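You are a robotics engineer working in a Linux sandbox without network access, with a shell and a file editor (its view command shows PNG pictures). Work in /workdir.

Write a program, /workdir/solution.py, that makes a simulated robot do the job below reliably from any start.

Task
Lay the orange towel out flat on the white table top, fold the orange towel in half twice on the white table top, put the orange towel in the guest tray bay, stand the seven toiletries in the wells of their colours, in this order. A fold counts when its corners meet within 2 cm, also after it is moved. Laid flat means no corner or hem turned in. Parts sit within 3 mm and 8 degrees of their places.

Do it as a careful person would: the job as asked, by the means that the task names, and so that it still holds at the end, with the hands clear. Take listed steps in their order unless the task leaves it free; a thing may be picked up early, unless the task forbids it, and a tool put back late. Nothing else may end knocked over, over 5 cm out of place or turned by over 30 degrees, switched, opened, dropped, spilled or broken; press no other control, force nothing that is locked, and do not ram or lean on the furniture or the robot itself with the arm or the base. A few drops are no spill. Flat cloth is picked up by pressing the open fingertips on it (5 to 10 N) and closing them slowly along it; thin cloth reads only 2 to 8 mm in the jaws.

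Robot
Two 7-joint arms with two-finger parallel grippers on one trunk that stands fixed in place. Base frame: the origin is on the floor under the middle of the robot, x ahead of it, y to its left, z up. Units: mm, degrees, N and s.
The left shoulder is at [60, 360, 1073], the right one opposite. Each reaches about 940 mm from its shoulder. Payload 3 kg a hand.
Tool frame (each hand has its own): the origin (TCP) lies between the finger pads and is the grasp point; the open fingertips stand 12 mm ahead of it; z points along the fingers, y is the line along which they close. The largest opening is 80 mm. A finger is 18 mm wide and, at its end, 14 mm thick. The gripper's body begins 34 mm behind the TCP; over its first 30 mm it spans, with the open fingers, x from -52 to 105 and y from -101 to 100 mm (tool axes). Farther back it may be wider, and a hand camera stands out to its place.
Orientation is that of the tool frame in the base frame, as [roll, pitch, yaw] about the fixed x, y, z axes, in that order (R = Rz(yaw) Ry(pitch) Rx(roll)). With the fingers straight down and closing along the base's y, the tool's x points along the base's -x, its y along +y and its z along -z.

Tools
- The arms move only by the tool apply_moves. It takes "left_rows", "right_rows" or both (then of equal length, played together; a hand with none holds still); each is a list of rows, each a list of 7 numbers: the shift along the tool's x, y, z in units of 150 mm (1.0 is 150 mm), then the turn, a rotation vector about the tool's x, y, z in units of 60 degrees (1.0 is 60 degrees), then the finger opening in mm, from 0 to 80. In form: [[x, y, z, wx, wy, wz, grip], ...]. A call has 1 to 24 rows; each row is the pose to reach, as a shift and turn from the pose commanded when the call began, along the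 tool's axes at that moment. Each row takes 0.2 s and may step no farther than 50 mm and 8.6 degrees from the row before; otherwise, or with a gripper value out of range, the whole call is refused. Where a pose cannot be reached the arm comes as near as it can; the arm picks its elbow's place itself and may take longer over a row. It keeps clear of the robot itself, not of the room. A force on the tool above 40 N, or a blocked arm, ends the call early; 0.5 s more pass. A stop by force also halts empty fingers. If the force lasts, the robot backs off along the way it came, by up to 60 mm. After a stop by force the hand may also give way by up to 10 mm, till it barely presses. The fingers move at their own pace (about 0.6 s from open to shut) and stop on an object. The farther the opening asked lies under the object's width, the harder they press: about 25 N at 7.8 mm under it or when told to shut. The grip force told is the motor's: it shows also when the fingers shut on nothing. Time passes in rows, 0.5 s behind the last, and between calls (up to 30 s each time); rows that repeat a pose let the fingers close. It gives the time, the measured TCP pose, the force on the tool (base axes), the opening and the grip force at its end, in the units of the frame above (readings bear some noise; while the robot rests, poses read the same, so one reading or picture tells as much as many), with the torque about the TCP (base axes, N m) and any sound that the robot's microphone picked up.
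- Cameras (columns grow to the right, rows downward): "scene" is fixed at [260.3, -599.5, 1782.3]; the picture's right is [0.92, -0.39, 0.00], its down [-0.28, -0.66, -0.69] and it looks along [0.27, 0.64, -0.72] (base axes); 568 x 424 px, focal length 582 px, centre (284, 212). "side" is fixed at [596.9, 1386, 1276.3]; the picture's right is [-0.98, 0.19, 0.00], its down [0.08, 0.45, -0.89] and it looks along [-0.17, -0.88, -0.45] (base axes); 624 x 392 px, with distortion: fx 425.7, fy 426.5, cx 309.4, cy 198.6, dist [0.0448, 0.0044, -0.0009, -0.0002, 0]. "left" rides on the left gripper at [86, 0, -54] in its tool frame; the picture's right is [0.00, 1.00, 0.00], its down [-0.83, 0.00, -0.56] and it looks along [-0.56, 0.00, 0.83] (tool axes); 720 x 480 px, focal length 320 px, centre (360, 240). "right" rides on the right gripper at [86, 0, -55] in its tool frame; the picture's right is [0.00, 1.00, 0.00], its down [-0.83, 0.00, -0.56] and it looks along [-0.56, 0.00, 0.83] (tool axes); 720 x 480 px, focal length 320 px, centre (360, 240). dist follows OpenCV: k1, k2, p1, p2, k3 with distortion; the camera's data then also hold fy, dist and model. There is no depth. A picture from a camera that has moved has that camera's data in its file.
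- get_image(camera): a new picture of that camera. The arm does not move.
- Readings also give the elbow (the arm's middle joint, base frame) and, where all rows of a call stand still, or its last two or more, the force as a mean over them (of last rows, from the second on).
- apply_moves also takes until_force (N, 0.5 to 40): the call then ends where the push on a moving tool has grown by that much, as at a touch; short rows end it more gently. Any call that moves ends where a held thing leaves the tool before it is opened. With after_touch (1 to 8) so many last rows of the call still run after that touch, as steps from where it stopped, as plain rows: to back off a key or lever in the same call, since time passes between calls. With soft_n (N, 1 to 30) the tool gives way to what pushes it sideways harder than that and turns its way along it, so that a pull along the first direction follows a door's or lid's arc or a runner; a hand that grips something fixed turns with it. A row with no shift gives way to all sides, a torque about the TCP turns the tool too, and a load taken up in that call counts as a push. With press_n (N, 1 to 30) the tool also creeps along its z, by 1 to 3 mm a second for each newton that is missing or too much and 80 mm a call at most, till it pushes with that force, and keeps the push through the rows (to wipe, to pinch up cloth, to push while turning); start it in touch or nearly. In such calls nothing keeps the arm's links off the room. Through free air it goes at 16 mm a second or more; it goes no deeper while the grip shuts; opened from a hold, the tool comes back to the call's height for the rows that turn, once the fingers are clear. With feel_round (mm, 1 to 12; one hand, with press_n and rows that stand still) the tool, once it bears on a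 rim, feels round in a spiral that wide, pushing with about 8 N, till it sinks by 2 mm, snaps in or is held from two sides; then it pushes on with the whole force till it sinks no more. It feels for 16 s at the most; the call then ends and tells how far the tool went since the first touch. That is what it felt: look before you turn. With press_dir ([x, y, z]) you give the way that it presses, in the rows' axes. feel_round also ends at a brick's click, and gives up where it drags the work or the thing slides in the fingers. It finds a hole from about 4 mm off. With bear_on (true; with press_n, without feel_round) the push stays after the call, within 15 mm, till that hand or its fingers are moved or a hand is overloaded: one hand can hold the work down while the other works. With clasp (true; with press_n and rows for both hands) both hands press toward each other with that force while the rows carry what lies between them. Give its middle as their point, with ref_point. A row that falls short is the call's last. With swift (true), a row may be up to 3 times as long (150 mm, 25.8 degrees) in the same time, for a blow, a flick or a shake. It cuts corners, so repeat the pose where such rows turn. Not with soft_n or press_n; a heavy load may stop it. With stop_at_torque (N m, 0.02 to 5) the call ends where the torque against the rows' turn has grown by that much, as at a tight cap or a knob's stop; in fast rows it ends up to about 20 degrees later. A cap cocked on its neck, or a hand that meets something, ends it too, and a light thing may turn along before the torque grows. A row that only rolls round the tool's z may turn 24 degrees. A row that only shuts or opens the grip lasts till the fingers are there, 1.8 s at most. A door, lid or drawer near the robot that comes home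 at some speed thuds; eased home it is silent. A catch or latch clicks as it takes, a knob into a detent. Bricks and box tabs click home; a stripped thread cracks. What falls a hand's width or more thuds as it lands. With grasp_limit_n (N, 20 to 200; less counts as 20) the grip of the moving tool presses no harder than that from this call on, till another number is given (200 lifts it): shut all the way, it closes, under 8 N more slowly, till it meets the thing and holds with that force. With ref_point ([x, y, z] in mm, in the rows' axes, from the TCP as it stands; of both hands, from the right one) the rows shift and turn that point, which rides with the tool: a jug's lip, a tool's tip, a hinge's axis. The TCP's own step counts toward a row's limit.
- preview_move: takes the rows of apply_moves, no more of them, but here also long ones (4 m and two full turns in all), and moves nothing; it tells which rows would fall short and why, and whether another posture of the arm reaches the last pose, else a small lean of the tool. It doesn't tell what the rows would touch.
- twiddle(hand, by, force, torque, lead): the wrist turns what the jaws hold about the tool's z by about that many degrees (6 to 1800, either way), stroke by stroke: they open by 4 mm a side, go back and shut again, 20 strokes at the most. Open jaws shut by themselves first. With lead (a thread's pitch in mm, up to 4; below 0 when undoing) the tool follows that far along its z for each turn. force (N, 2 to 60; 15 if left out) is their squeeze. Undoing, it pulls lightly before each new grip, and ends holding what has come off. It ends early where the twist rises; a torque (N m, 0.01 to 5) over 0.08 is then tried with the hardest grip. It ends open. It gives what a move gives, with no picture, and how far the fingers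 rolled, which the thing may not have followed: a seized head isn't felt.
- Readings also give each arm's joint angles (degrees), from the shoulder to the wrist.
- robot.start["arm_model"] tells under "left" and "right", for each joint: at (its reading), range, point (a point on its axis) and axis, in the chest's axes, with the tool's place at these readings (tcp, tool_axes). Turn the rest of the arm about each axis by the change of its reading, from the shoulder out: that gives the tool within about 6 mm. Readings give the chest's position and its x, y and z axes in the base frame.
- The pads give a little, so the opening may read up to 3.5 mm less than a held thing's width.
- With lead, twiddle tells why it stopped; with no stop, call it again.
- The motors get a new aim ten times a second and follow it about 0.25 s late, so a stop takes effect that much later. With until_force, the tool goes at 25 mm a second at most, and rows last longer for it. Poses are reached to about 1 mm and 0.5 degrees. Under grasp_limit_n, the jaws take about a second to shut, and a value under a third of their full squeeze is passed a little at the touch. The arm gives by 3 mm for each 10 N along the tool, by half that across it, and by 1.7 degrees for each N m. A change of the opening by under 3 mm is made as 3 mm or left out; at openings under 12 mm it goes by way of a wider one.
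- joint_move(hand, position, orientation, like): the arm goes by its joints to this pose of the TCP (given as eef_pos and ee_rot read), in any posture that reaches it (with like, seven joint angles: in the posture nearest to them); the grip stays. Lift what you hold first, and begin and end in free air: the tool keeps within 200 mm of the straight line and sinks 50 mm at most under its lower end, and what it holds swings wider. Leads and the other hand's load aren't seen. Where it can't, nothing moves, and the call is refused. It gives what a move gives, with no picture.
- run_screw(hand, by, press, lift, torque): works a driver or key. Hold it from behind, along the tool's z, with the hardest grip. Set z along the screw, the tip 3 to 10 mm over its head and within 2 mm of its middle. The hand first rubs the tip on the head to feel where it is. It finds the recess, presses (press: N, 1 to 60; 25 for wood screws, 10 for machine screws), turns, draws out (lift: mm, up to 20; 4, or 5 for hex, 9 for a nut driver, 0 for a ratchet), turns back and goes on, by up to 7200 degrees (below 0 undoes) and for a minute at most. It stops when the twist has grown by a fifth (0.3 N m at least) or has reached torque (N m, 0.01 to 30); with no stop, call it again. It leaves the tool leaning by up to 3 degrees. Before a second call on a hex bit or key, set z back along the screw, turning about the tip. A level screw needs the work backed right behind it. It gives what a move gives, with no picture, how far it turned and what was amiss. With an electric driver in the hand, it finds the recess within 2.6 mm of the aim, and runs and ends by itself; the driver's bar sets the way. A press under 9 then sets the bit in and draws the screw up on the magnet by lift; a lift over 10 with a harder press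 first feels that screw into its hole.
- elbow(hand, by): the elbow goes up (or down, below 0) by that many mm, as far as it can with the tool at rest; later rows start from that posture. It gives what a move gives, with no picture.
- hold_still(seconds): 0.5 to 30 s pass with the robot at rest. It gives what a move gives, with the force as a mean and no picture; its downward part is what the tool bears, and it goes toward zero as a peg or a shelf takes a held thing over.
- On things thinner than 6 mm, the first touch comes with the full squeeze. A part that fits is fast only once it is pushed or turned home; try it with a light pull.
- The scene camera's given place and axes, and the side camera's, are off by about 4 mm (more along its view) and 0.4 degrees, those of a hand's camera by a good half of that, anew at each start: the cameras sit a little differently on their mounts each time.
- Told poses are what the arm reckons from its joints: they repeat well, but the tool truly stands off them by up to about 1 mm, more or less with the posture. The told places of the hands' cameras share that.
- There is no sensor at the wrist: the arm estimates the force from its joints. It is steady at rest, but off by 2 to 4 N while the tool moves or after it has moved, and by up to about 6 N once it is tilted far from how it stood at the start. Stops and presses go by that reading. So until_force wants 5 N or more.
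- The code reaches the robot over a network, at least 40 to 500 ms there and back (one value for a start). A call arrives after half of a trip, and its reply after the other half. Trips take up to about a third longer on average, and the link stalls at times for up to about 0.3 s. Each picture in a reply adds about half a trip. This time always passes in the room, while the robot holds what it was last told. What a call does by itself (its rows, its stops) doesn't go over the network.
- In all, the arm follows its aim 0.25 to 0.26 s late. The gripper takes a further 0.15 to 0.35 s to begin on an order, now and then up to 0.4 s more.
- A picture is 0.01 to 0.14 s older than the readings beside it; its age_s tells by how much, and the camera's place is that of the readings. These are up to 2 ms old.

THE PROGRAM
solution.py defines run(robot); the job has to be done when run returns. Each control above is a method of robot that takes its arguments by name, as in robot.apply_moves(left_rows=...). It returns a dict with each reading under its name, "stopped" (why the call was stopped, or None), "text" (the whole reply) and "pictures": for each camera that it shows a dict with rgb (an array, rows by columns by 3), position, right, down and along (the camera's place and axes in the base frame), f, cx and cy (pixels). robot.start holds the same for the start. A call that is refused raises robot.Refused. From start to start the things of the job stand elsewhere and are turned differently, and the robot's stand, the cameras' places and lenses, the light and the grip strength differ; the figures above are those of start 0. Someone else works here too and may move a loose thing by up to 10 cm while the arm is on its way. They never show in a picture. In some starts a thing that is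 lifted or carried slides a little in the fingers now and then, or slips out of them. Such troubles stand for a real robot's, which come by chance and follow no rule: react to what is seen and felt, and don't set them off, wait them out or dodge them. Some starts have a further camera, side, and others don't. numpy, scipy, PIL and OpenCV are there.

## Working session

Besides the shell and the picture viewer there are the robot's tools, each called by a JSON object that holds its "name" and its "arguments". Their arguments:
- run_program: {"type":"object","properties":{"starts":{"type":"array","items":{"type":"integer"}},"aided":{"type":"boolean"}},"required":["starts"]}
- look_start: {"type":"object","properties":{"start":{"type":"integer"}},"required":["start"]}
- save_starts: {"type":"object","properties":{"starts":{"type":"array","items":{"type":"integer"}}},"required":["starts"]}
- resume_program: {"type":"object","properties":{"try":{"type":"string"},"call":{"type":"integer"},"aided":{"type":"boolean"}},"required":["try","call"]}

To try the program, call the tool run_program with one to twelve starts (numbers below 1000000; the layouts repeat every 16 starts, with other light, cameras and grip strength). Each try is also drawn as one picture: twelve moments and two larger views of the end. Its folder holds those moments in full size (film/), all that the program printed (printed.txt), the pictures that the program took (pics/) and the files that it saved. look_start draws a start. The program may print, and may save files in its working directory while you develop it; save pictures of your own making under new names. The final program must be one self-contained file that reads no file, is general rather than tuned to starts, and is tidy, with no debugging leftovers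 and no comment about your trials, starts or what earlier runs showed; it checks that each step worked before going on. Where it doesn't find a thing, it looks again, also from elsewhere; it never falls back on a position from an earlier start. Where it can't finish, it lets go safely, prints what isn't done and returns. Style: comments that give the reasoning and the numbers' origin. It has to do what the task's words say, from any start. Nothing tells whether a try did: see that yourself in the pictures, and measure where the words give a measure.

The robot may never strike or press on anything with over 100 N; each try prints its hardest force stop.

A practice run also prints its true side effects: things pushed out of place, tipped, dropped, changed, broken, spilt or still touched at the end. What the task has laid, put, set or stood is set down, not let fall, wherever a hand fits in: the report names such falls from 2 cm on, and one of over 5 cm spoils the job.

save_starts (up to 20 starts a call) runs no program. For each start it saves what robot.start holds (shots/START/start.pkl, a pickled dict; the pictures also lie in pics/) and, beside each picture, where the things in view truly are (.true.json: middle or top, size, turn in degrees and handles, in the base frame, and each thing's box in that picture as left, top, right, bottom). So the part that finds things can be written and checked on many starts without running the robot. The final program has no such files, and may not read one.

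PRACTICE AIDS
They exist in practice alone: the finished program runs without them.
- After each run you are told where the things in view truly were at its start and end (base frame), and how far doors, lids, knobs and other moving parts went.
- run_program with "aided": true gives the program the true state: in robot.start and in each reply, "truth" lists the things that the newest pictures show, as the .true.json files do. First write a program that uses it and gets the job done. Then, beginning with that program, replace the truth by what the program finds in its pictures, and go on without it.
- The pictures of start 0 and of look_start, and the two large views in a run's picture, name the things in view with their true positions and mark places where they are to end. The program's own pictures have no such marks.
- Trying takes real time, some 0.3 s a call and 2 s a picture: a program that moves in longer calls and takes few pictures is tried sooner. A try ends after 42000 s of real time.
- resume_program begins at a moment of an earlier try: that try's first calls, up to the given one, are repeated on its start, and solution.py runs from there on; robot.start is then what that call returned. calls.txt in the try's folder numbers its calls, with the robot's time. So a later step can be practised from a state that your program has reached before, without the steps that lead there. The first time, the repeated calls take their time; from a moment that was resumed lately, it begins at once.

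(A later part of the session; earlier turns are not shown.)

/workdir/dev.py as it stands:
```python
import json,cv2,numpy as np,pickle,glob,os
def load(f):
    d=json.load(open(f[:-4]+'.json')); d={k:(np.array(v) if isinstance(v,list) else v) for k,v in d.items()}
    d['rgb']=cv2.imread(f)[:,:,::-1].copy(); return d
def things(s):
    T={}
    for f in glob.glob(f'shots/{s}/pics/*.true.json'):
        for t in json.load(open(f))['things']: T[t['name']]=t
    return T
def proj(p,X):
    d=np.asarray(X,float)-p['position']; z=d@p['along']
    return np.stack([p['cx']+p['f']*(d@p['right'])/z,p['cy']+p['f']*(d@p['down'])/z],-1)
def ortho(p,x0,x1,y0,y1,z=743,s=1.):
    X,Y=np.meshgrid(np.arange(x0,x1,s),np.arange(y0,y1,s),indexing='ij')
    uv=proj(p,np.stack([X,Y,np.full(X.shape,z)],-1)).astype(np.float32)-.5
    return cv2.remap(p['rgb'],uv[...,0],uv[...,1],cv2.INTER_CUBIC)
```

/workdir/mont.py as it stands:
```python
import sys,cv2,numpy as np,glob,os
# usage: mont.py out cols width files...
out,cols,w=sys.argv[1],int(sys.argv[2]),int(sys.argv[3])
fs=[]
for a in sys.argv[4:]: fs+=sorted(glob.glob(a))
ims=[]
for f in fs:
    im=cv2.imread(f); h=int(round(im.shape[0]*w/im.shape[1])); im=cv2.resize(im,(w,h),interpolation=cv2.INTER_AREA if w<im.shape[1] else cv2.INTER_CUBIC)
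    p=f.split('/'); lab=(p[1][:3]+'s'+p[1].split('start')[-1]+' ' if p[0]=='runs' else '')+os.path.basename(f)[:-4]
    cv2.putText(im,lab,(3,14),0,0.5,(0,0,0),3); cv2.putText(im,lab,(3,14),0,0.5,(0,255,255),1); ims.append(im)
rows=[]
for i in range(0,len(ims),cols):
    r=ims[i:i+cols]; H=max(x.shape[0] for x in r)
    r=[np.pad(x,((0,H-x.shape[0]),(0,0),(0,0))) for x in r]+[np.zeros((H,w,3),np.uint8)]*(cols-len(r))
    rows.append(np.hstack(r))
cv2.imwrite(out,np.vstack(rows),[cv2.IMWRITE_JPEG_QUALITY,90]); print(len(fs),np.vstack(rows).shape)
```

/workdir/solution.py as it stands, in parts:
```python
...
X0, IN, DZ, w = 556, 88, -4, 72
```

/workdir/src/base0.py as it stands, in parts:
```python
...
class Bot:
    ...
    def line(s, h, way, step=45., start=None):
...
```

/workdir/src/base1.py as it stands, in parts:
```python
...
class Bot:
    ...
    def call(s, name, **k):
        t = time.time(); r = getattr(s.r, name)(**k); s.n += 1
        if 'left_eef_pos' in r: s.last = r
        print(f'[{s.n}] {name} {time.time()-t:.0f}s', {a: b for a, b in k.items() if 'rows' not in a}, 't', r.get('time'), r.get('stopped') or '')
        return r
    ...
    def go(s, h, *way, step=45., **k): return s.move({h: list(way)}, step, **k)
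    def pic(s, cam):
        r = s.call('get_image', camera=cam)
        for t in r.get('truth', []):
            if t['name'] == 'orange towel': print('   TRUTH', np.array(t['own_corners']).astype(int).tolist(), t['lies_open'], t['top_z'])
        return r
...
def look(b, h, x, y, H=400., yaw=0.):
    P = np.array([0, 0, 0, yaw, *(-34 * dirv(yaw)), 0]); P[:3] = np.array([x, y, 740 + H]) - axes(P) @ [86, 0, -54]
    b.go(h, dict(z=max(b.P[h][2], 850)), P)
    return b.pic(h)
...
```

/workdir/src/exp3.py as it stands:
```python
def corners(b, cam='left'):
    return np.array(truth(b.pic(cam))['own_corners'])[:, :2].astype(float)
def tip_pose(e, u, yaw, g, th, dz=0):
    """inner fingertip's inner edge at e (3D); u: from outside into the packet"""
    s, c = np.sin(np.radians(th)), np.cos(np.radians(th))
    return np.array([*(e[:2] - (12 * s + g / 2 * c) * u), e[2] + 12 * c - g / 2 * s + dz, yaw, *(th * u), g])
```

{"name": "resume_program", "arguments": {"try": "021_start5", "call": 94, "aided": true}}

```text
start 5: the program ran to its end; ended at 213 s after 13 calls; force stops 0; side effects: none; picture: runs/022_start5/film.png
truly, at the start (base frame, mm): orange towel middle [497.0, 103.0, 764.0], its own corners [[428.0, 78.0, 743.0], [514.0, -4.0, 743.0], [567.0, 233.0, 743.0], [391.0, 96.0, 743.0]], 24% lying open; white table top top [565.0, 40.0, 740.0], turned -90.0 degrees; guest tray bay top [440.0, -218.0, 746.0], turned -90.0 degrees; green shampoo miniature middle [753.0, -338.0, 782.0], turned -30.0 degrees; yellow conditioner miniature middle [803.0, -104.0, 782.0], turned -153.0 degrees; blue shower gel miniature middle [732.0, 40.0, 777.0], turned 66.0 degrees; pink body lotion miniature middle [702.0, -223.0, 777.0], turned -153.0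 degrees; purple bath foam miniature middle [773.0, -182.0, 785.0], turned -51.0 degrees; white hand wash miniature middle [596.0, -59.0, 779.0], turned -47.0 degrees; red face cream pot middle [818.0, -257.0, 765.0], turned 159.0 degrees; bamboo guest tray middle [440.0, -250.0, 753.0], turned -90.0 degrees; hand towel middle [832.0, -6.0, 965.0], its own corners [[837.0, -146.0, 828.0], [844.0, 135.0, 835.0], [824.0, 127.0, 853.0], [824.0, -144.0, 859.0]], 8% lying open
truly, at the end (base frame, mm): orange towel middle [439.0, -221.0, 762.0], its own corners [[470.0, -154.0, 749.0], [493.0, -150.0, 749.0], [501.0, -155.0, 748.0], [539.0, -142.0, 753.0]], 23% lying open; white table top top [565.0, 40.0, 740.0], turned -90.0 degrees; guest tray bay top [440.0, -218.0, 746.0], turned -90.0 degrees; green shampoo miniature middle [753.0, -338.0, 782.0], turned -30.0 degrees; yellow conditioner miniature middle [803.0, -104.0, 782.0], turned -153.0 degrees; blue shower gel miniature middle [732.0, 40.0, 777.0], turned 66.0 degrees; pink body lotion miniature middle [702.0, -223.0, 777.0], turned -153.0 degrees; purple bath foam miniature middle [773.0, -182.0, 785.0], turned -51.0 degrees; white hand wash miniature middle [596.0, -59.0, 779.0], turned -47.0 degrees; red face cream pot middle [818.0, -257.0, 765.0], turned 159.0 degrees; bamboo guest tray middle [440.0, -250.0, 753.0], turned -90.0 degrees; hand towel middle [832.0, -6.0, 965.0], its own corners [[837.0, -146.0, 828.0], [844.0, 135.0, 835.0], [824.0, 127.0, 853.0], [824.0, -144.0, 859.0]], 8% lying open
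[1] apply_moves 28s {} t 193.3 
     right [400.9, -599.2, 998.7, -0.1, 0.0, 0.1] F [0.1, -0.2, -1.7] T [0.15, -0.04, 0.12] gap 79.9 0.0 [-28, -17, -8, 149, -3, 48, -33]
[2] apply_moves 37s {} t 198.7 
     left [341.8, -218.8, 1020.5, -90.0, -0.3, 0.1] F [1.1, 0.5, -1.2] T [0.01, 0.05, -0.36] gap 17.3 29.4 [43, 21, 23, 100, -9, 61, -20]
[3] hold_still 16s {'seconds': 1} t 200.3 
[4] get_image 2s {'camera': 'left'} t None 
   TRUTH [[356, -154, 969], [362, -149, 980], [368, -156, 979], [377, -149, 1000]] 0.08 1039.0
[5] get_image 2s {'camera': 'side'} t None 
   TRUTH [[356, -154, 969], [362, -149, 980], [368, -156, 979], [377, -149, 1000]] 0.08 1039.0
[6] apply_moves 39s {} t 204.8 
     left [483.6, -220.4, 777.6, -89.7, -0.2, -0.2] F [-3.6, 0.2, 16.1] T [-0.13, 0.02, -0.11] gap 17.5 29.5 [42, 54, 16, 82, -17, 46, -27]
[7] get_image 1s {'camera': 'left'} t None 
   TRUTH [[470, -155, 749], [493, -150, 749], [500, -155, 749], [524, -152, 766]] 0.21 800.0
[8] apply_moves 26s {} t 208.0 
     left [510.0, -218.8, 771.2, -89.9, -0.5, -0.2] F [-5.6, -1.1, 6.1] T [-0.01, 0.25, -0.05] gap 77.0 3.1 [40, 58, 16, 76, -17, 48, -30]
[9] get_image 1s {'camera': 'left'} t None 
   TRUTH [[470, -154, 749], [493, -150, 749], [500, -155, 749], [534, -142, 758]] 0.23 798.0
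[10] apply_moves 8s {} t 209.4 
     left [511.3, -217.8, 858.6, -89.8, 0.0, -0.1] F [-0.4, -1.5, 0.5] T [-0.14, -0.09, -0.1] gap 76.1 0.1 [39, 48, 17, 79, -16, 54, -30]
[11] apply_moves 2s {} t 211.5 
     left [505.6, -232.1, 893.8, -67.1, -12.3, 12.2] F [0.4, -1.8, 1.3] T [-0.06, -0.06, -0.17] gap 76.1 0.1 [49, 72, 10, 27, -7, 98, -13]
[12] get_image 1s {'camera': 'left'} t None 
   TRUTH [[470, -154, 749], [493, -150, 749], [501, -155, 748], [539, -142, 753]] 0.23 797.0
[13] hold_still 1s {'seconds': 0.5} t 212.7
```

```bash
cd /workdir && d=$(ls -d runs/* | tail -1); python3 mont.py v/m.jpg 3 500 "$d/pics/*.png"
```

```text
5 (666, 1500, 3)
```

View /workdir/v/m.jpg

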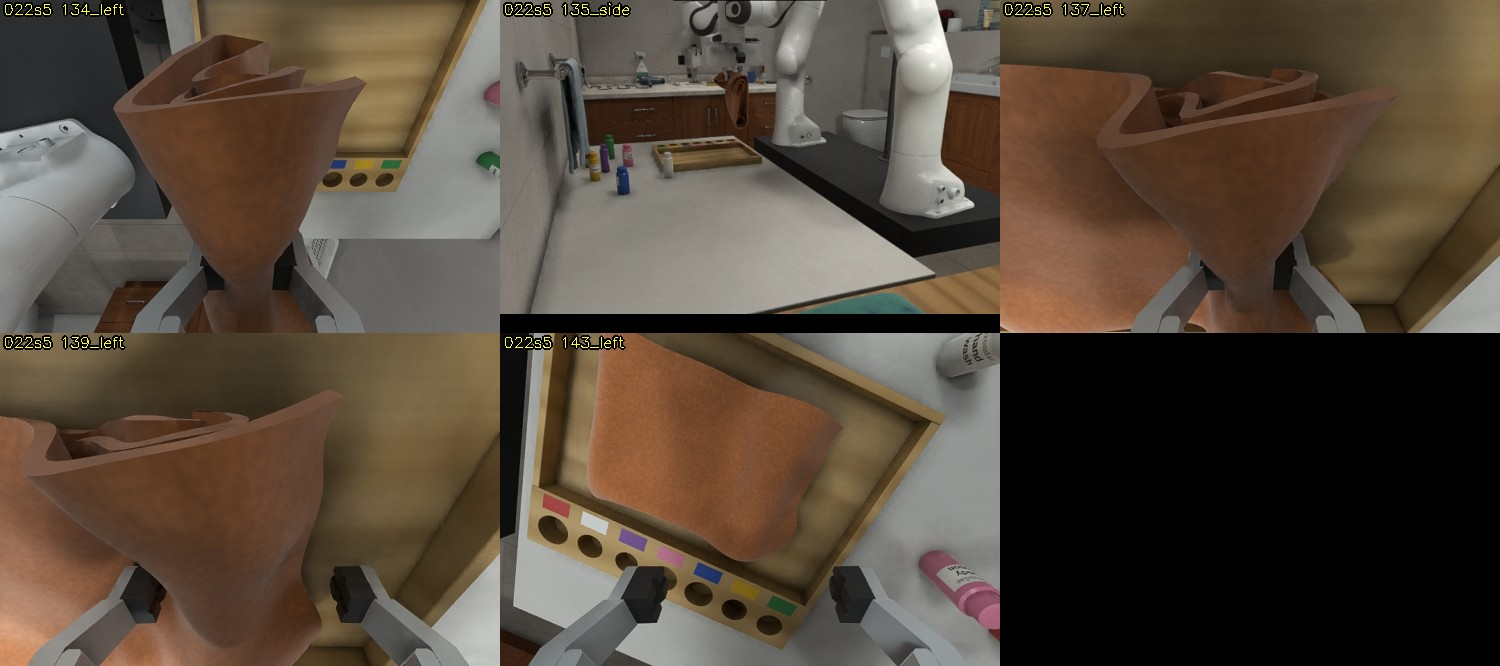

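```bash
cd /workdir && cat > src/runR2.py <<'EOF'
def run(robot):
    b = Bot(robot)
    h = 'left'
    bx, by = 440, -218
    xP = bx + 120 - IN + 9
    b.go(h, dict(xy=(bx - 118, by), z=925), dict(xy=(bx - 85, by), z=890, lean=(10, 0)), dict(xy=(xP + 5, by), z=815, lean=(32, 0)), step=20)
    b.pic(h)
    b.go(h, dict(xy=(xP - 10, by), z=792, lean=(28, 0)), dict(xy=(xP - 25, by), z=782, lean=(15, 0)), dict(xy=(xP - 30, by), z=775, lean=(0, 0)), step=8)
    b.pic(h)
    u = np.array([1., 0]); x0 = xP - 30 + 9; x1 = bx + 120 - 16
    b.go(h, *[tip_pose(np.array([x, by, 760.]), u, -90, min(70, 22 + x - x0), -min(12, (x - x0) / 4), -2) for x in np.linspace(x0, x1, 14)]); b.pic(h)
    b.go(h, dict(z=810), dict(z=860))
    r = look(b, h, bx + 30, by, 280, -45)
    b.call('hold_still', seconds=.5)
EOF
cat src/base1.py src/see0.py src/exp2.py src/exp3.py src/runR2.py > solution.py; echo "X0, IN, DZ, w = 556, 88, -4, 72" >> solution.py; sed -n 95,99p runs/022_start5/calls.txt
```

```text
95 193.3 s apply_moves
96 198.7 s apply_moves
97 200.3 s hold_still
98 200.4 s get_image
99 200.6 s get_image
```

{"name": "resume_program", "arguments": {"try": "022_start5", "call": 97, "aided": true}}

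```text
start 5: the program ran to its end; ended at 216 s after 10 calls; force stops 0; side effects: none; picture: runs/023_start5/film.png
truly, at the start (base frame, mm): orange towel middle [497.0, 103.0, 764.0], its own corners [[428.0, 78.0, 743.0], [514.0, -4.0, 743.0], [567.0, 233.0, 743.0], [391.0, 96.0, 743.0]], 24% lying open; white table top top [565.0, 40.0, 740.0], turned -90.0 degrees; guest tray bay top [440.0, -218.0, 746.0], turned -90.0 degrees; green shampoo miniature middle [753.0, -338.0, 782.0], turned -30.0 degrees; yellow conditioner miniature middle [803.0, -104.0, 782.0], turned -153.0 degrees; blue shower gel miniature middle [732.0, 40.0, 777.0], turned 66.0 degrees; pink body lotion miniature middle [702.0, -223.0, 777.0], turned -153.0 degrees; purple bath foam miniature middle [773.0, -182.0, 785.0], turned -51.0 degrees; white hand wash miniature middle [596.0, -59.0, 779.0], turned -47.0 degrees; red face cream pot middle [818.0, -257.0, 765.0], turned 159.0 degrees; bamboo guest tray middle [440.0, -250.0, 753.0], turned -90.0 degrees; hand towel middle [832.0, -6.0, 965.0], its own corners [[837.0, -146.0, 828.0], [844.0, 135.0, 835.0], [824.0, 127.0, 853.0], [824.0, -144.0, 859.0]], 8% lying open
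truly, at the end (base frame, mm): orange towel middle [467.0, -221.0, 765.0], its own corners [[517.0, -162.0, 749.0], [517.0, -155.0, 754.0], [529.0, -158.0, 749.0], [563.0, -145.0, 751.0]], 22% lying open; white table top top [565.0, 40.0, 740.0], turned -90.0 degrees; guest tray bay top [440.0, -218.0, 746.0], turned -90.0 degrees; green shampoo miniature middle [753.0, -338.0, 782.0], turned -30.0 degrees; yellow conditioner miniature middle [803.0, -104.0, 782.0], turned -153.0 degrees; blue shower gel miniature middle [732.0, 40.0, 777.0], turned 66.0 degrees; pink body lotion miniature middle [702.0, -223.0, 777.0], turned -153.0 degrees; purple bath foam miniature middle [773.0, -182.0, 785.0], turned -51.0 degrees; white hand wash miniature middle [596.0, -59.0, 779.0], turned -47.0 degrees; red face cream pot middle [818.0, -257.0, 765.0], turned 159.0 degrees; bamboo guest tray middle [440.0, -250.0, 753.0], turned -90.0 degrees; hand towel middle [832.0, -6.0, 965.0], its own corners [[837.0, -146.0, 828.0], [844.0, 135.0, 835.0], [824.0, 127.0, 853.0], [824.0, -144.0, 859.0]], 8% lying open
[1] apply_moves 36s {} t 204.1 
     left [486.9, -218.5, 815.1, -89.5, 31.6, -0.1] F [0.1, -1.8, 0.1] T [-0.11, 0.37, 0.02] gap 16.9 28.5 [59, 45, -3, 95, -50, 32, 9]
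[2] get_image 1s {'camera': 'left'} t None 
   TRUTH [[518, -152, 773], [520, -148, 785], [526, -155, 786], [526, -148, 806]] 0.19 839.0
[3] apply_moves 26s {} t 206.7 
     left [458.9, -219.6, 786.1, -89.9, 1.8, -0.6] F [11.4, 0.1, 16.3] T [0.17, -0.64, -0.14] gap 17.6 31.1 [39, 51, 20, 88, -24, 43, -20]
[4] get_image 2s {'camera': 'left'} t None 
   TRUTH [[509, -163, 770], [506, -161, 781], [511, -168, 784], [504, -159, 795]] 0.16 812.0
[5] apply_moves 31s {} t 210.3 
     left [512.5, -218.7, 777.3, -90.2, -12.0, -0.1] F [-1.1, -0.9, 0.6] T [-0.03, -0.11, -0.07] gap 70.0 0.6 [34, 64, 25, 65, -15, 62, -35]
[6] get_image 2s {'camera': 'left'} t None 
   TRUTH [[517, -162, 749], [517, -155, 753], [529, -159, 749], [559, -144, 756]] 0.21 802.0
[7] apply_moves 8s {} t 212.6 
     left [512.9, -218.4, 859.9, -90.1, -0.0, -0.2] F [-0.4, -1.8, 1.0] T [0.1, -0.11, -0.06] gap 70.0 0.1 [36, 50, 22, 79, -20, 56, -28]
[8] apply_moves 2s {} t 214.4 
     left [504.4, -232.3, 894.3, -66.6, -12.4, 12.1] F [-0.7, -1.2, 0.2] T [0.06, -0.15, -0.19] gap 75.1 0.0 [48, 74, 17, 23, -14, 100, -11]
[9] get_image 1s {'camera': 'left'} t None 
   TRUTH [[517, -162, 749], [517, -155, 754], [529, -158, 749], [563, -145, 751]] 0.22 797.0
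[10] hold_still 1s {'seconds': 0.5} t 215.7
```

```bash
cd /workdir && d=$(ls -d runs/* | tail -1); python3 mont.py v/m.jpg 4 450 "$d/pics/*.png"
```

```text
4 (300, 1800, 3)
```

View /workdir/v/m.jpg

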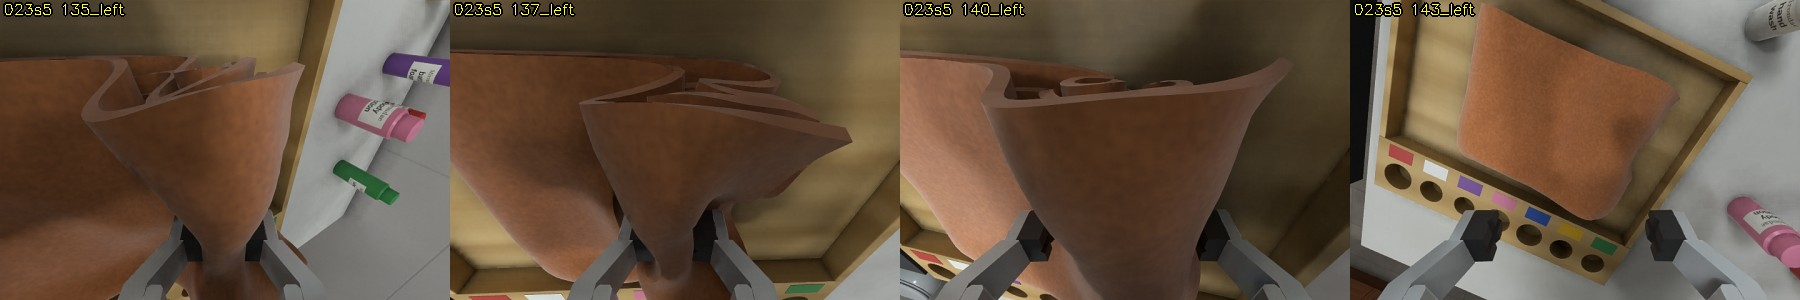

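```bash
cd /workdir && python3 - <<'EOF'
from dev import *
for s in (0,5,10):
    for k,t in things(s).items():
        if not any(w in k for w in ('miniature','pot','towel')): print(s,k,{a:b for a,b in t.items() if a not in('name','box','corners','own_corners')})
p=load('runs/015_start5/pics/129_right.png'); print(p['position'])
a=ortho(p,0,420,-450,450,740)
p=load('shots/5/pics/000_side.png'); b=ortho(p,0,420,-450,450,740)
p=load('shots/10/pics/000_scene.png'); c=ortho(p,0,420,-450,450,740)
im=np.vstack([a,b,c])[:,:,::-1].copy()
for k in range(3):
    for x in range(0,420,50): cv2.putText(im,str(x),(0,k*420+x+4),0,.4,(0,255,255)); cv2.line(im,(30,k*420+x),(45,k*420+x),(0,255,255))
cv2.imwrite('v/m.jpg',im)
EOF
```

```text
0 white table top {'top': [565.0, 340.0, 740.0], 'size': [1180.0, 640.0], 'yaw': -90.0}
0 guest tray bay {'top': [440.0, 82.0, 746.0], 'size': [210.0, 314.0], 'yaw': -90.0}
5 white table top {'top': [565.0, 40.0, 740.0], 'size': [1180.0, 640.0], 'yaw': -90.0}
5 guest tray bay {'top': [440.0, -218.0, 746.0], 'size': [210.0, 314.0], 'yaw': -90.0}
5 bamboo guest tray {'centre': [440.0, -250.0, 753.0], 'size': [290.0, 330.0, 26.0], 'yaw': -90.0, 'tilt': 0, 'foot_top_z': [740.0, 766.0]}
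10 white table top {'top': [715.0, -60.0, 740.0], 'size': [1180.0, 640.0], 'yaw': -90.0}
10 guest tray bay {'top': [590.0, -318.0, 746.0], 'size': [210.0, 314.0], 'yaw': -90.0}
10 bamboo guest tray {'centre': [590.0, -350.0, 753.0], 'size': [290.0, 330.0, 26.0], 'yaw': -90.0, 'tilt': 0, 'foot_top_z': [740.0, 766.0]}
[ 535.2 -169.4 1033.3]
```

View /workdir/v/m.jpg

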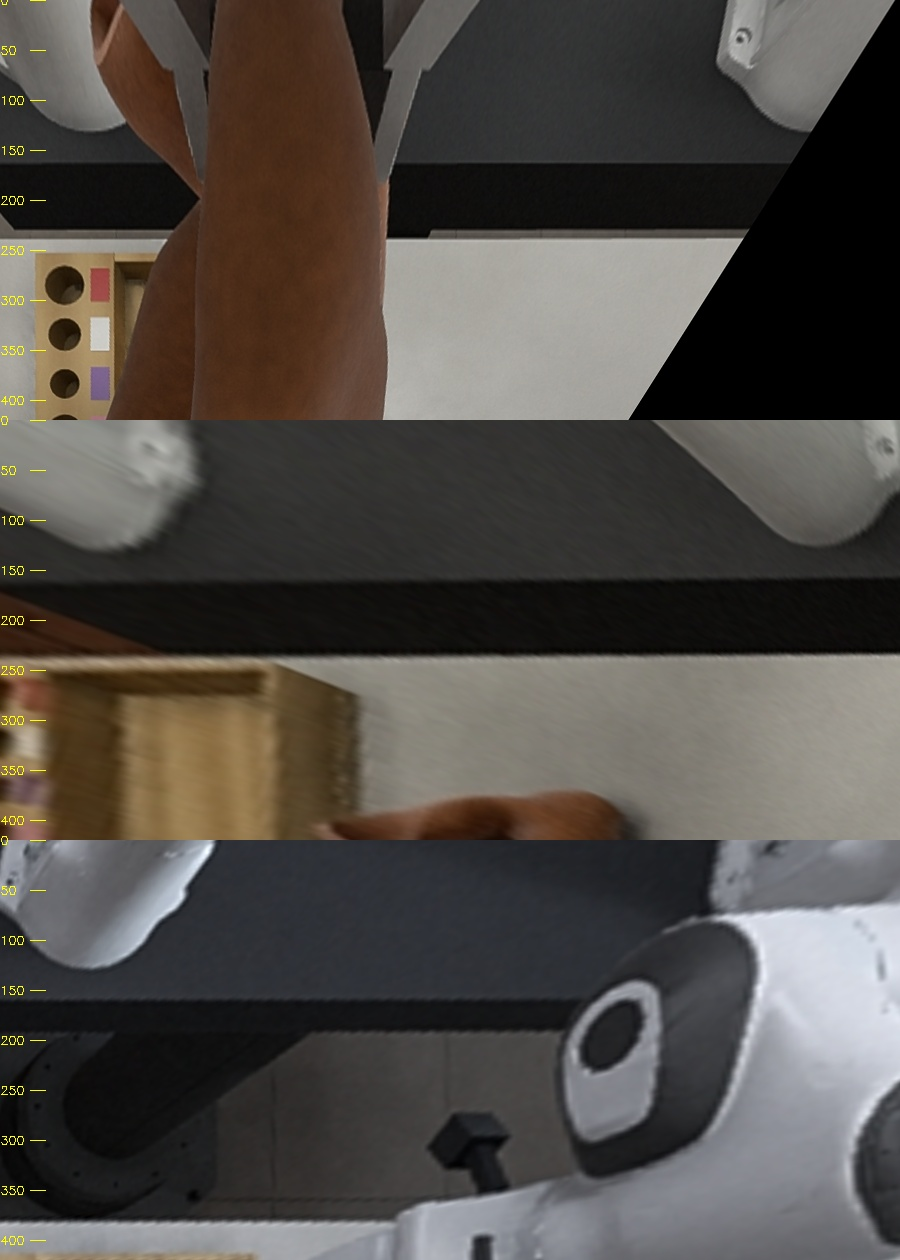

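```bash
cd /workdir && python3 - <<'EOF'
import cv2,numpy as np
def crop(f,x0,y0,x1,y1,s,g=1.):
    im=cv2.imread(f)[y0:y1,x0:x1]; im=(255*(im/255.)**g).astype(np.uint8); return cv2.resize(im,None,fx=s,fy=s,interpolation=cv2.INTER_CUBIC)
a=crop('runs/020_start5/pics/127_right.png',140,300,290,450,4,.5)
b=crop('runs/018_start5/pics/132_left.png',230,220,490,370,4,.6)
cv2.imwrite('v/m.jpg',np.hstack([a,b]))
EOF
```

```text
(no output)
```

View /workdir/v/m.jpg

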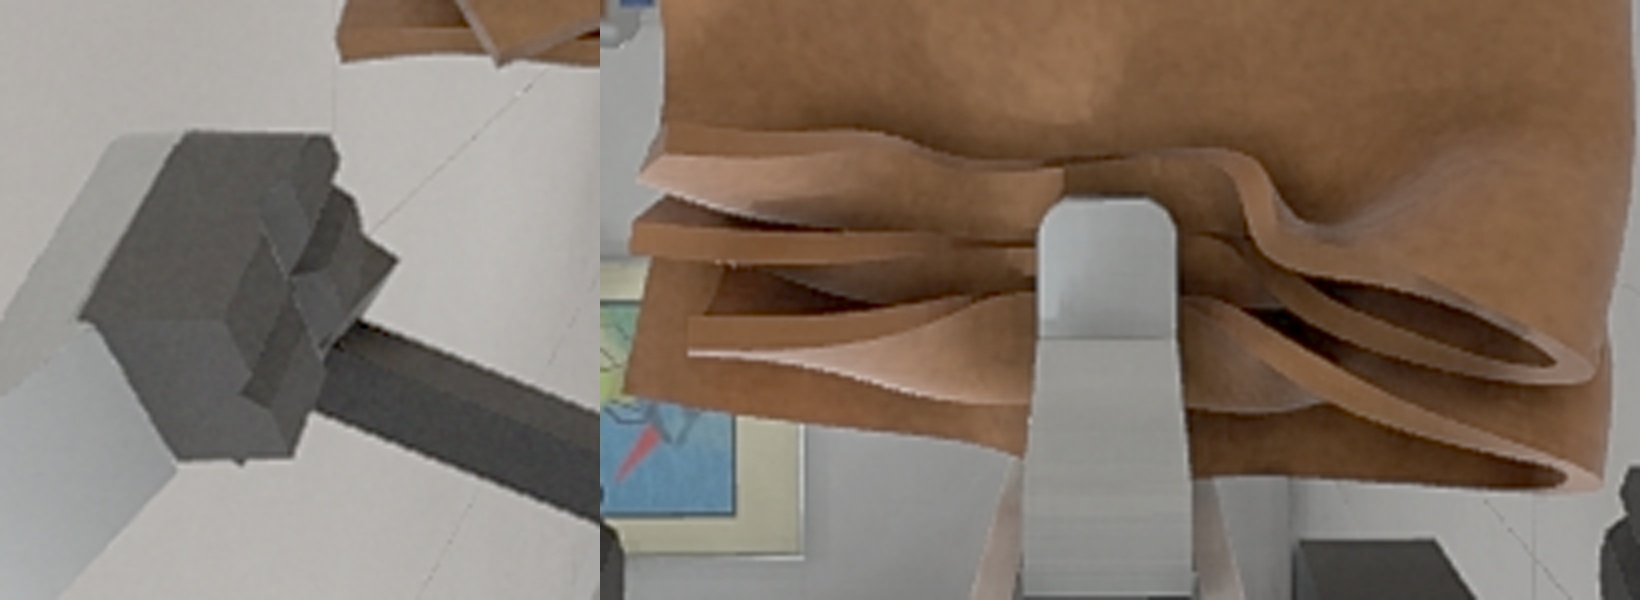

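```bash
cd /workdir && ls && ls src && cat src/base1.py && cat src/see0.py
```

```text
dev.py
mont.py
pics
runs
shots
solution.py
src
start0
t1.py
v
base0.py
base1.py
exp1.py
exp2.py
exp3.py
runR.py
runR2.py
runX.py
runX2.py
runY.py
see0.py
import time, json, pickle, itertools
import numpy as np, cv2
from scipy import ndimage as ndi
from scipy.spatial.transform import Rotation as Rot
HANDS = ('left', 'right')
SH = {'left': np.array([60., 360, 1073]), 'right': np.array([60., -360, 1073])}
def ang(v): return np.degrees(np.arctan2(v[1], v[0]))
def unit(v): return np.array(v, float) / np.linalg.norm(v)
def dirv(a): return np.array([np.cos(np.radians(a)), np.sin(np.radians(a))])
def wrap(a, mid=0.): return (a - mid + 180) % 360 - 180 + mid
# pose = [x, y, z, yaw, lean_x, lean_y, grip]; lean: where the fingers point, in degrees from straight down
def axes(P):
    return Rot.from_rotvec([P[5], -P[4], 0], degrees=True).as_matrix() @ Rot.from_euler('z', P[3], degrees=True).as_matrix() @ np.diag([-1., 1, -1])
def pose_of(r, h):
    R = Rot.from_euler('xyz', r[h + '_ee_rot'], degrees=True).as_matrix(); z = R[:, 2]; p = np.array(r[h + '_eef_pos'])
    s = np.hypot(z[0], z[1]); lean = z[:2] / max(s, 1e-9) * np.degrees(np.arctan2(s, -z[2]))
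    x = Rot.from_rotvec([-lean[1], lean[0], 0], degrees=True).apply(R[:, 0])
    return np.array([*p, wrap(ang(-x), mid_yaw(h, p)), *lean, 0.])
def mid_yaw(h, p): return ang(np.array(p[:2]) - SH[h][:2]) + (-45 if h == 'left' else 45)
def lean_for(h, p):
    d = np.array(p[:3], float) - SH[h]; u = unit(d[:2])
    for t in sorted(range(-40, 61, 2), key=abs):
        z = np.array([*(np.sin(np.radians(t)) * u), -np.cos(np.radians(t))]); w = d - 207 * z
        if 235 < np.linalg.norm(w - 88 * unit(w - (w @ z) * z)) < 700: break
    return t * u
def yaw_for(h, p, yaw):
    return wrap(yaw, mid_yaw(h, p)) if abs(wrap(yaw - mid_yaw(h, p))) < 140 else wrap(yaw + 180, mid_yaw(h, p))
class Bot:
    def __init__(s, robot):
        s.r = robot; s.last = robot.start if 'left_eef_pos' in robot.start else robot.hold_still(seconds=.5); s.n = 0; s.P = {}
        for h in HANDS:
            s.P[h] = pose_of(s.last, h); g = s.last[h + '_finger_gap']
            s.P[h][6] = 0 if s.last[h + '_gripper_force'] > 10 else min(80, max(0, round(g)))
    def sync(s, h):
        g = s.P[h][6]; s.P[h] = pose_of(s.last, h); s.P[h][6] = g
    def call(s, name, **k):
        t = time.time(); r = getattr(s.r, name)(**k); s.n += 1
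        if 'left_eef_pos' in r: s.last = r
        print(f'[{s.n}] {name} {time.time()-t:.0f}s', {a: b for a, b in k.items() if 'rows' not in a}, 't', r.get('time'), r.get('stopped') or '')
        return r
    def state(s, h):
        r = s.last
        print('    ', h, pose_of(r, h)[:6].round(1).tolist(), 'F', r[h + '_ft_force'], 'T', r[h + '_torque'], 'gap', r[h + '_finger_gap'], r[h + '_gripper_force'], np.round(r[h+'_joint angles']).astype(int).tolist())
    def to(s, h, xy=None, z=None, yaw=None, lean=None, g=None, P=None):
        P = (s.P[h] if P is None else P).copy()
        if xy is not None: P[:2] = xy[:2]
        if z is not None: P[2] = z
        if yaw is not None: P[3] = yaw
        if g is not None: P[6] = g
        if lean is not None: P[4:6] = lean
        elif xy is not None or z is not None: P[4:6] = lean_for(h, P)
        return P
    def move(s, ways, step=45., **k):
        """ways: hand -> list of dicts (arguments of to) or poses, of equal length"""
        rows = {h: [] for h in ways}; cur = {h: s.P[h] for h in ways}
        for i in range(len(next(iter(ways.values())))):
            new = {h: s.to(h, P=cur[h], **w[i]) if isinstance(w[i], dict) else np.array(w[i], float) for h, w in ways.items()}
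            n = int(np.ceil(max(max(1, np.linalg.norm((new[h] - cur[h])[:3]) / step, np.linalg.norm((new[h] - cur[h])[3:6]) / 7.8) for h in ways)))
            for h in ways: rows[h] += [cur[h] + (new[h] - cur[h]) * j / n for j in range(1, n + 1)]
            cur = new
        for i in range(0, len(rows[h]), 24):
            a = {}
            for h, v in rows.items():
                R0 = axes(s.P[h])
                a[h + '_rows'] = [[*map(float, R0.T @ (P - s.P[h])[:3] / 150), *map(float, Rot.from_matrix(R0.T @ axes(P)).as_rotvec(degrees=True) / 60), float(np.clip(P[6], 0, 80))] for P in v[i:i + 24]]
            r = s.call('apply_moves', **a, **k)
            for h, v in rows.items():
                s.P[h] = v[i:i + 24][-1].copy()
                if r['stopped'] or 'press_n' in k: s.sync(h)
                s.state(h)
            if r['stopped']: break
        return r
    def go(s, h, *way, step=45., **k): return s.move({h: list(way)}, step, **k)
    def pic(s, cam):
        r = s.call('get_image', camera=cam)
        for t in r.get('truth', []):
            if t['name'] == 'orange towel': print('   TRUTH', np.array(t['own_corners']).astype(int).tolist(), t['lies_open'], t['top_z'])
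        return r
def truth(r, name='orange towel'):
    for t in r['truth']:
        if t['name'] == name: return t
def look(b, h, x, y, H=400., yaw=0.):
    P = np.array([0, 0, 0, yaw, *(-34 * dirv(yaw)), 0]); P[:3] = np.array([x, y, 740 + H]) - axes(P) @ [86, 0, -54]
    b.go(h, dict(z=max(b.P[h][2], 850)), P)
    return b.pic(h)
def view(b, h, x, y, tx, ty, name, H=430):
    r = look(b, h, x, y, H)
    T = Top(r['pictures'][h], (tx - 330, tx + 150, ty - 130, ty + 588))
    T.truth = np.array(truth(r)['own_corners'])
    T.draw(name + '.png', T.truth)
    print(name, T.area, [(k['p'].round().tolist(), round(k['angle'])) for k in T.corners()])
    return T
def pinch(b, spots, w=40., z=755.5, n=7):
    b.move({h: [dict(xy=q, z=z + 70, yaw=yaw, g=w), dict(z=z + 8), dict(z=z + 1)] for h, (q, yaw) in spots.items()})
    b.move({h: [dict(g=g) for g in (w, w, w, 0, 0)] for h in spots}, press_n=n)

from scipy import ndimage as ndi
def project(p, X):
    d = np.asarray(X, float) - p['position']; z = np.maximum(d @ p['along'], 1e-3)
    return np.stack([p['cx'] + p['f'] * (d @ p['right']) / z, p['cy'] + p['f'] * (d @ p['down']) / z], -1)
def balanced(p):
    im = p['rgb'].astype(np.float32); s = im[::4, ::4].reshape(-1, 3)
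    v = s.max(1); sat = 1 - s.min(1) / (v + 1)
    w = np.median(s[(sat < .25) & (v >= np.percentile(v[sat < .25], 50))], 0)
    return im / w
class Top:
    def __init__(s, p, box, z=743.):
        s.o = np.array([box[0], box[2]], float)
        X, Y = np.meshgrid(np.arange(box[0], box[1], 1.), np.arange(box[2], box[3], 1.), indexing='ij')
        uv = project(p, np.stack([X, Y, np.full(X.shape, z)], -1)).astype(np.float32) - .5
        s.im = cv2.remap(balanced(p).astype(np.float32), uv[..., 0], uv[..., 1], cv2.INTER_LINEAR)
        hsv = cv2.cvtColor(cv2.GaussianBlur(s.im, (0, 0), .8), cv2.COLOR_RGB2HSV)
        m = ((hsv[..., 0] > 10) & (hsv[..., 0] < 29) & (hsv[..., 1] > .3)).astype(np.uint8)
        m = cv2.morphologyEx(m, cv2.MORPH_OPEN, np.ones((3, 3)))
        lab, n = ndi.label(m); s.mask = ndi.binary_fill_holes(lab == 1 + np.argmax(np.bincount(lab.ravel())[1:]))
        c = max(cv2.findContours(s.mask.astype(np.uint8), cv2.RETR_EXTERNAL, cv2.CHAIN_APPROX_NONE)[0], key=len)[:, 0, ::-1].astype(float)
        c = ndi.gaussian_filter1d(c, 1.2, axis=0, mode='wrap'); c = np.vstack([c, c[:1]])
        if np.sum(c[:-1, 0] * c[1:, 1] - c[1:, 0] * c[:-1, 1]) < 0: c = c[::-1]
        t = np.r_[0, np.cumsum(np.linalg.norm(np.diff(c, axis=0), axis=1))]; q = np.arange(0, t[-1], 1.)
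        s.c = np.stack([np.interp(q, t, c[:, 0]), np.interp(q, t, c[:, 1])], 1) + s.o
        s.area = s.mask.sum(); s.centre = np.argwhere(s.mask).mean(0) + s.o
    def corners(s, arm=35):
        c = s.c; n = len(c); a = np.roll(c, arm, 0) - c; b = np.roll(c, -arm, 0) - c
        an = np.degrees(np.arctan2(b[:, 0] * a[:, 1] - b[:, 1] * a[:, 0], (a * b).sum(1))) % 360
        out = []
        for i in np.nonzero((an == ndi.minimum_filter1d(an, 41, mode='wrap')) & (an < 135))[0]:
            ua, ub = unit(a[i]), unit(b[i])
            out.append(dict(i=i, p=c[i], angle=an[i], u=unit(ua + ub), ua=ua, ub=ub))
        return out
    def edge(s, p, q):
        """share of the line p-q along which a step in brightness runs"""
        L = np.linalg.norm(q - p); u = (q - p) / L; nn = np.array([-u[1], u[0]])
        t = np.arange(20, L - 20, 1.); o = np.arange(-30, 31, 1.)
        P = (p + t[:, None, None] * u + o[None, :, None] * nn - s.o).astype(np.float32)
        g = np.log(cv2.remap(s.im[..., 0] + s.im[..., 2], P[..., 1], P[..., 0], cv2.INTER_LINEAR) + .02)
        g = np.abs(ndi.gaussian_filter(g, (5, 1.2), order=(0, 1)))
        acc = np.zeros(len(o)); 
        for row in np.minimum(g[::4] / .03, 1): acc = ndi.maximum_filter1d(acc, 3) + row
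        return acc.max() / len(g[::4])
    def draw(s, name, pts=()):
        im = np.ascontiguousarray(np.clip(s.im * 200, 0, 255).astype(np.uint8)[..., ::-1])
        for k in s.corners():
            v = tuple((k['p'] - s.o)[::-1].astype(int).tolist()); cv2.circle(im, v, 6, (0, 255, 0), 1); cv2.putText(im, '%.0f' % k['angle'], v, 0, .5, (255, 0, 0))
        for q in pts: cv2.circle(im, tuple((np.array(q[:2]) - s.o)[::-1].astype(int).tolist()), 2, (255, 0, 255), -1)
        cv2.imwrite(name, im)
```

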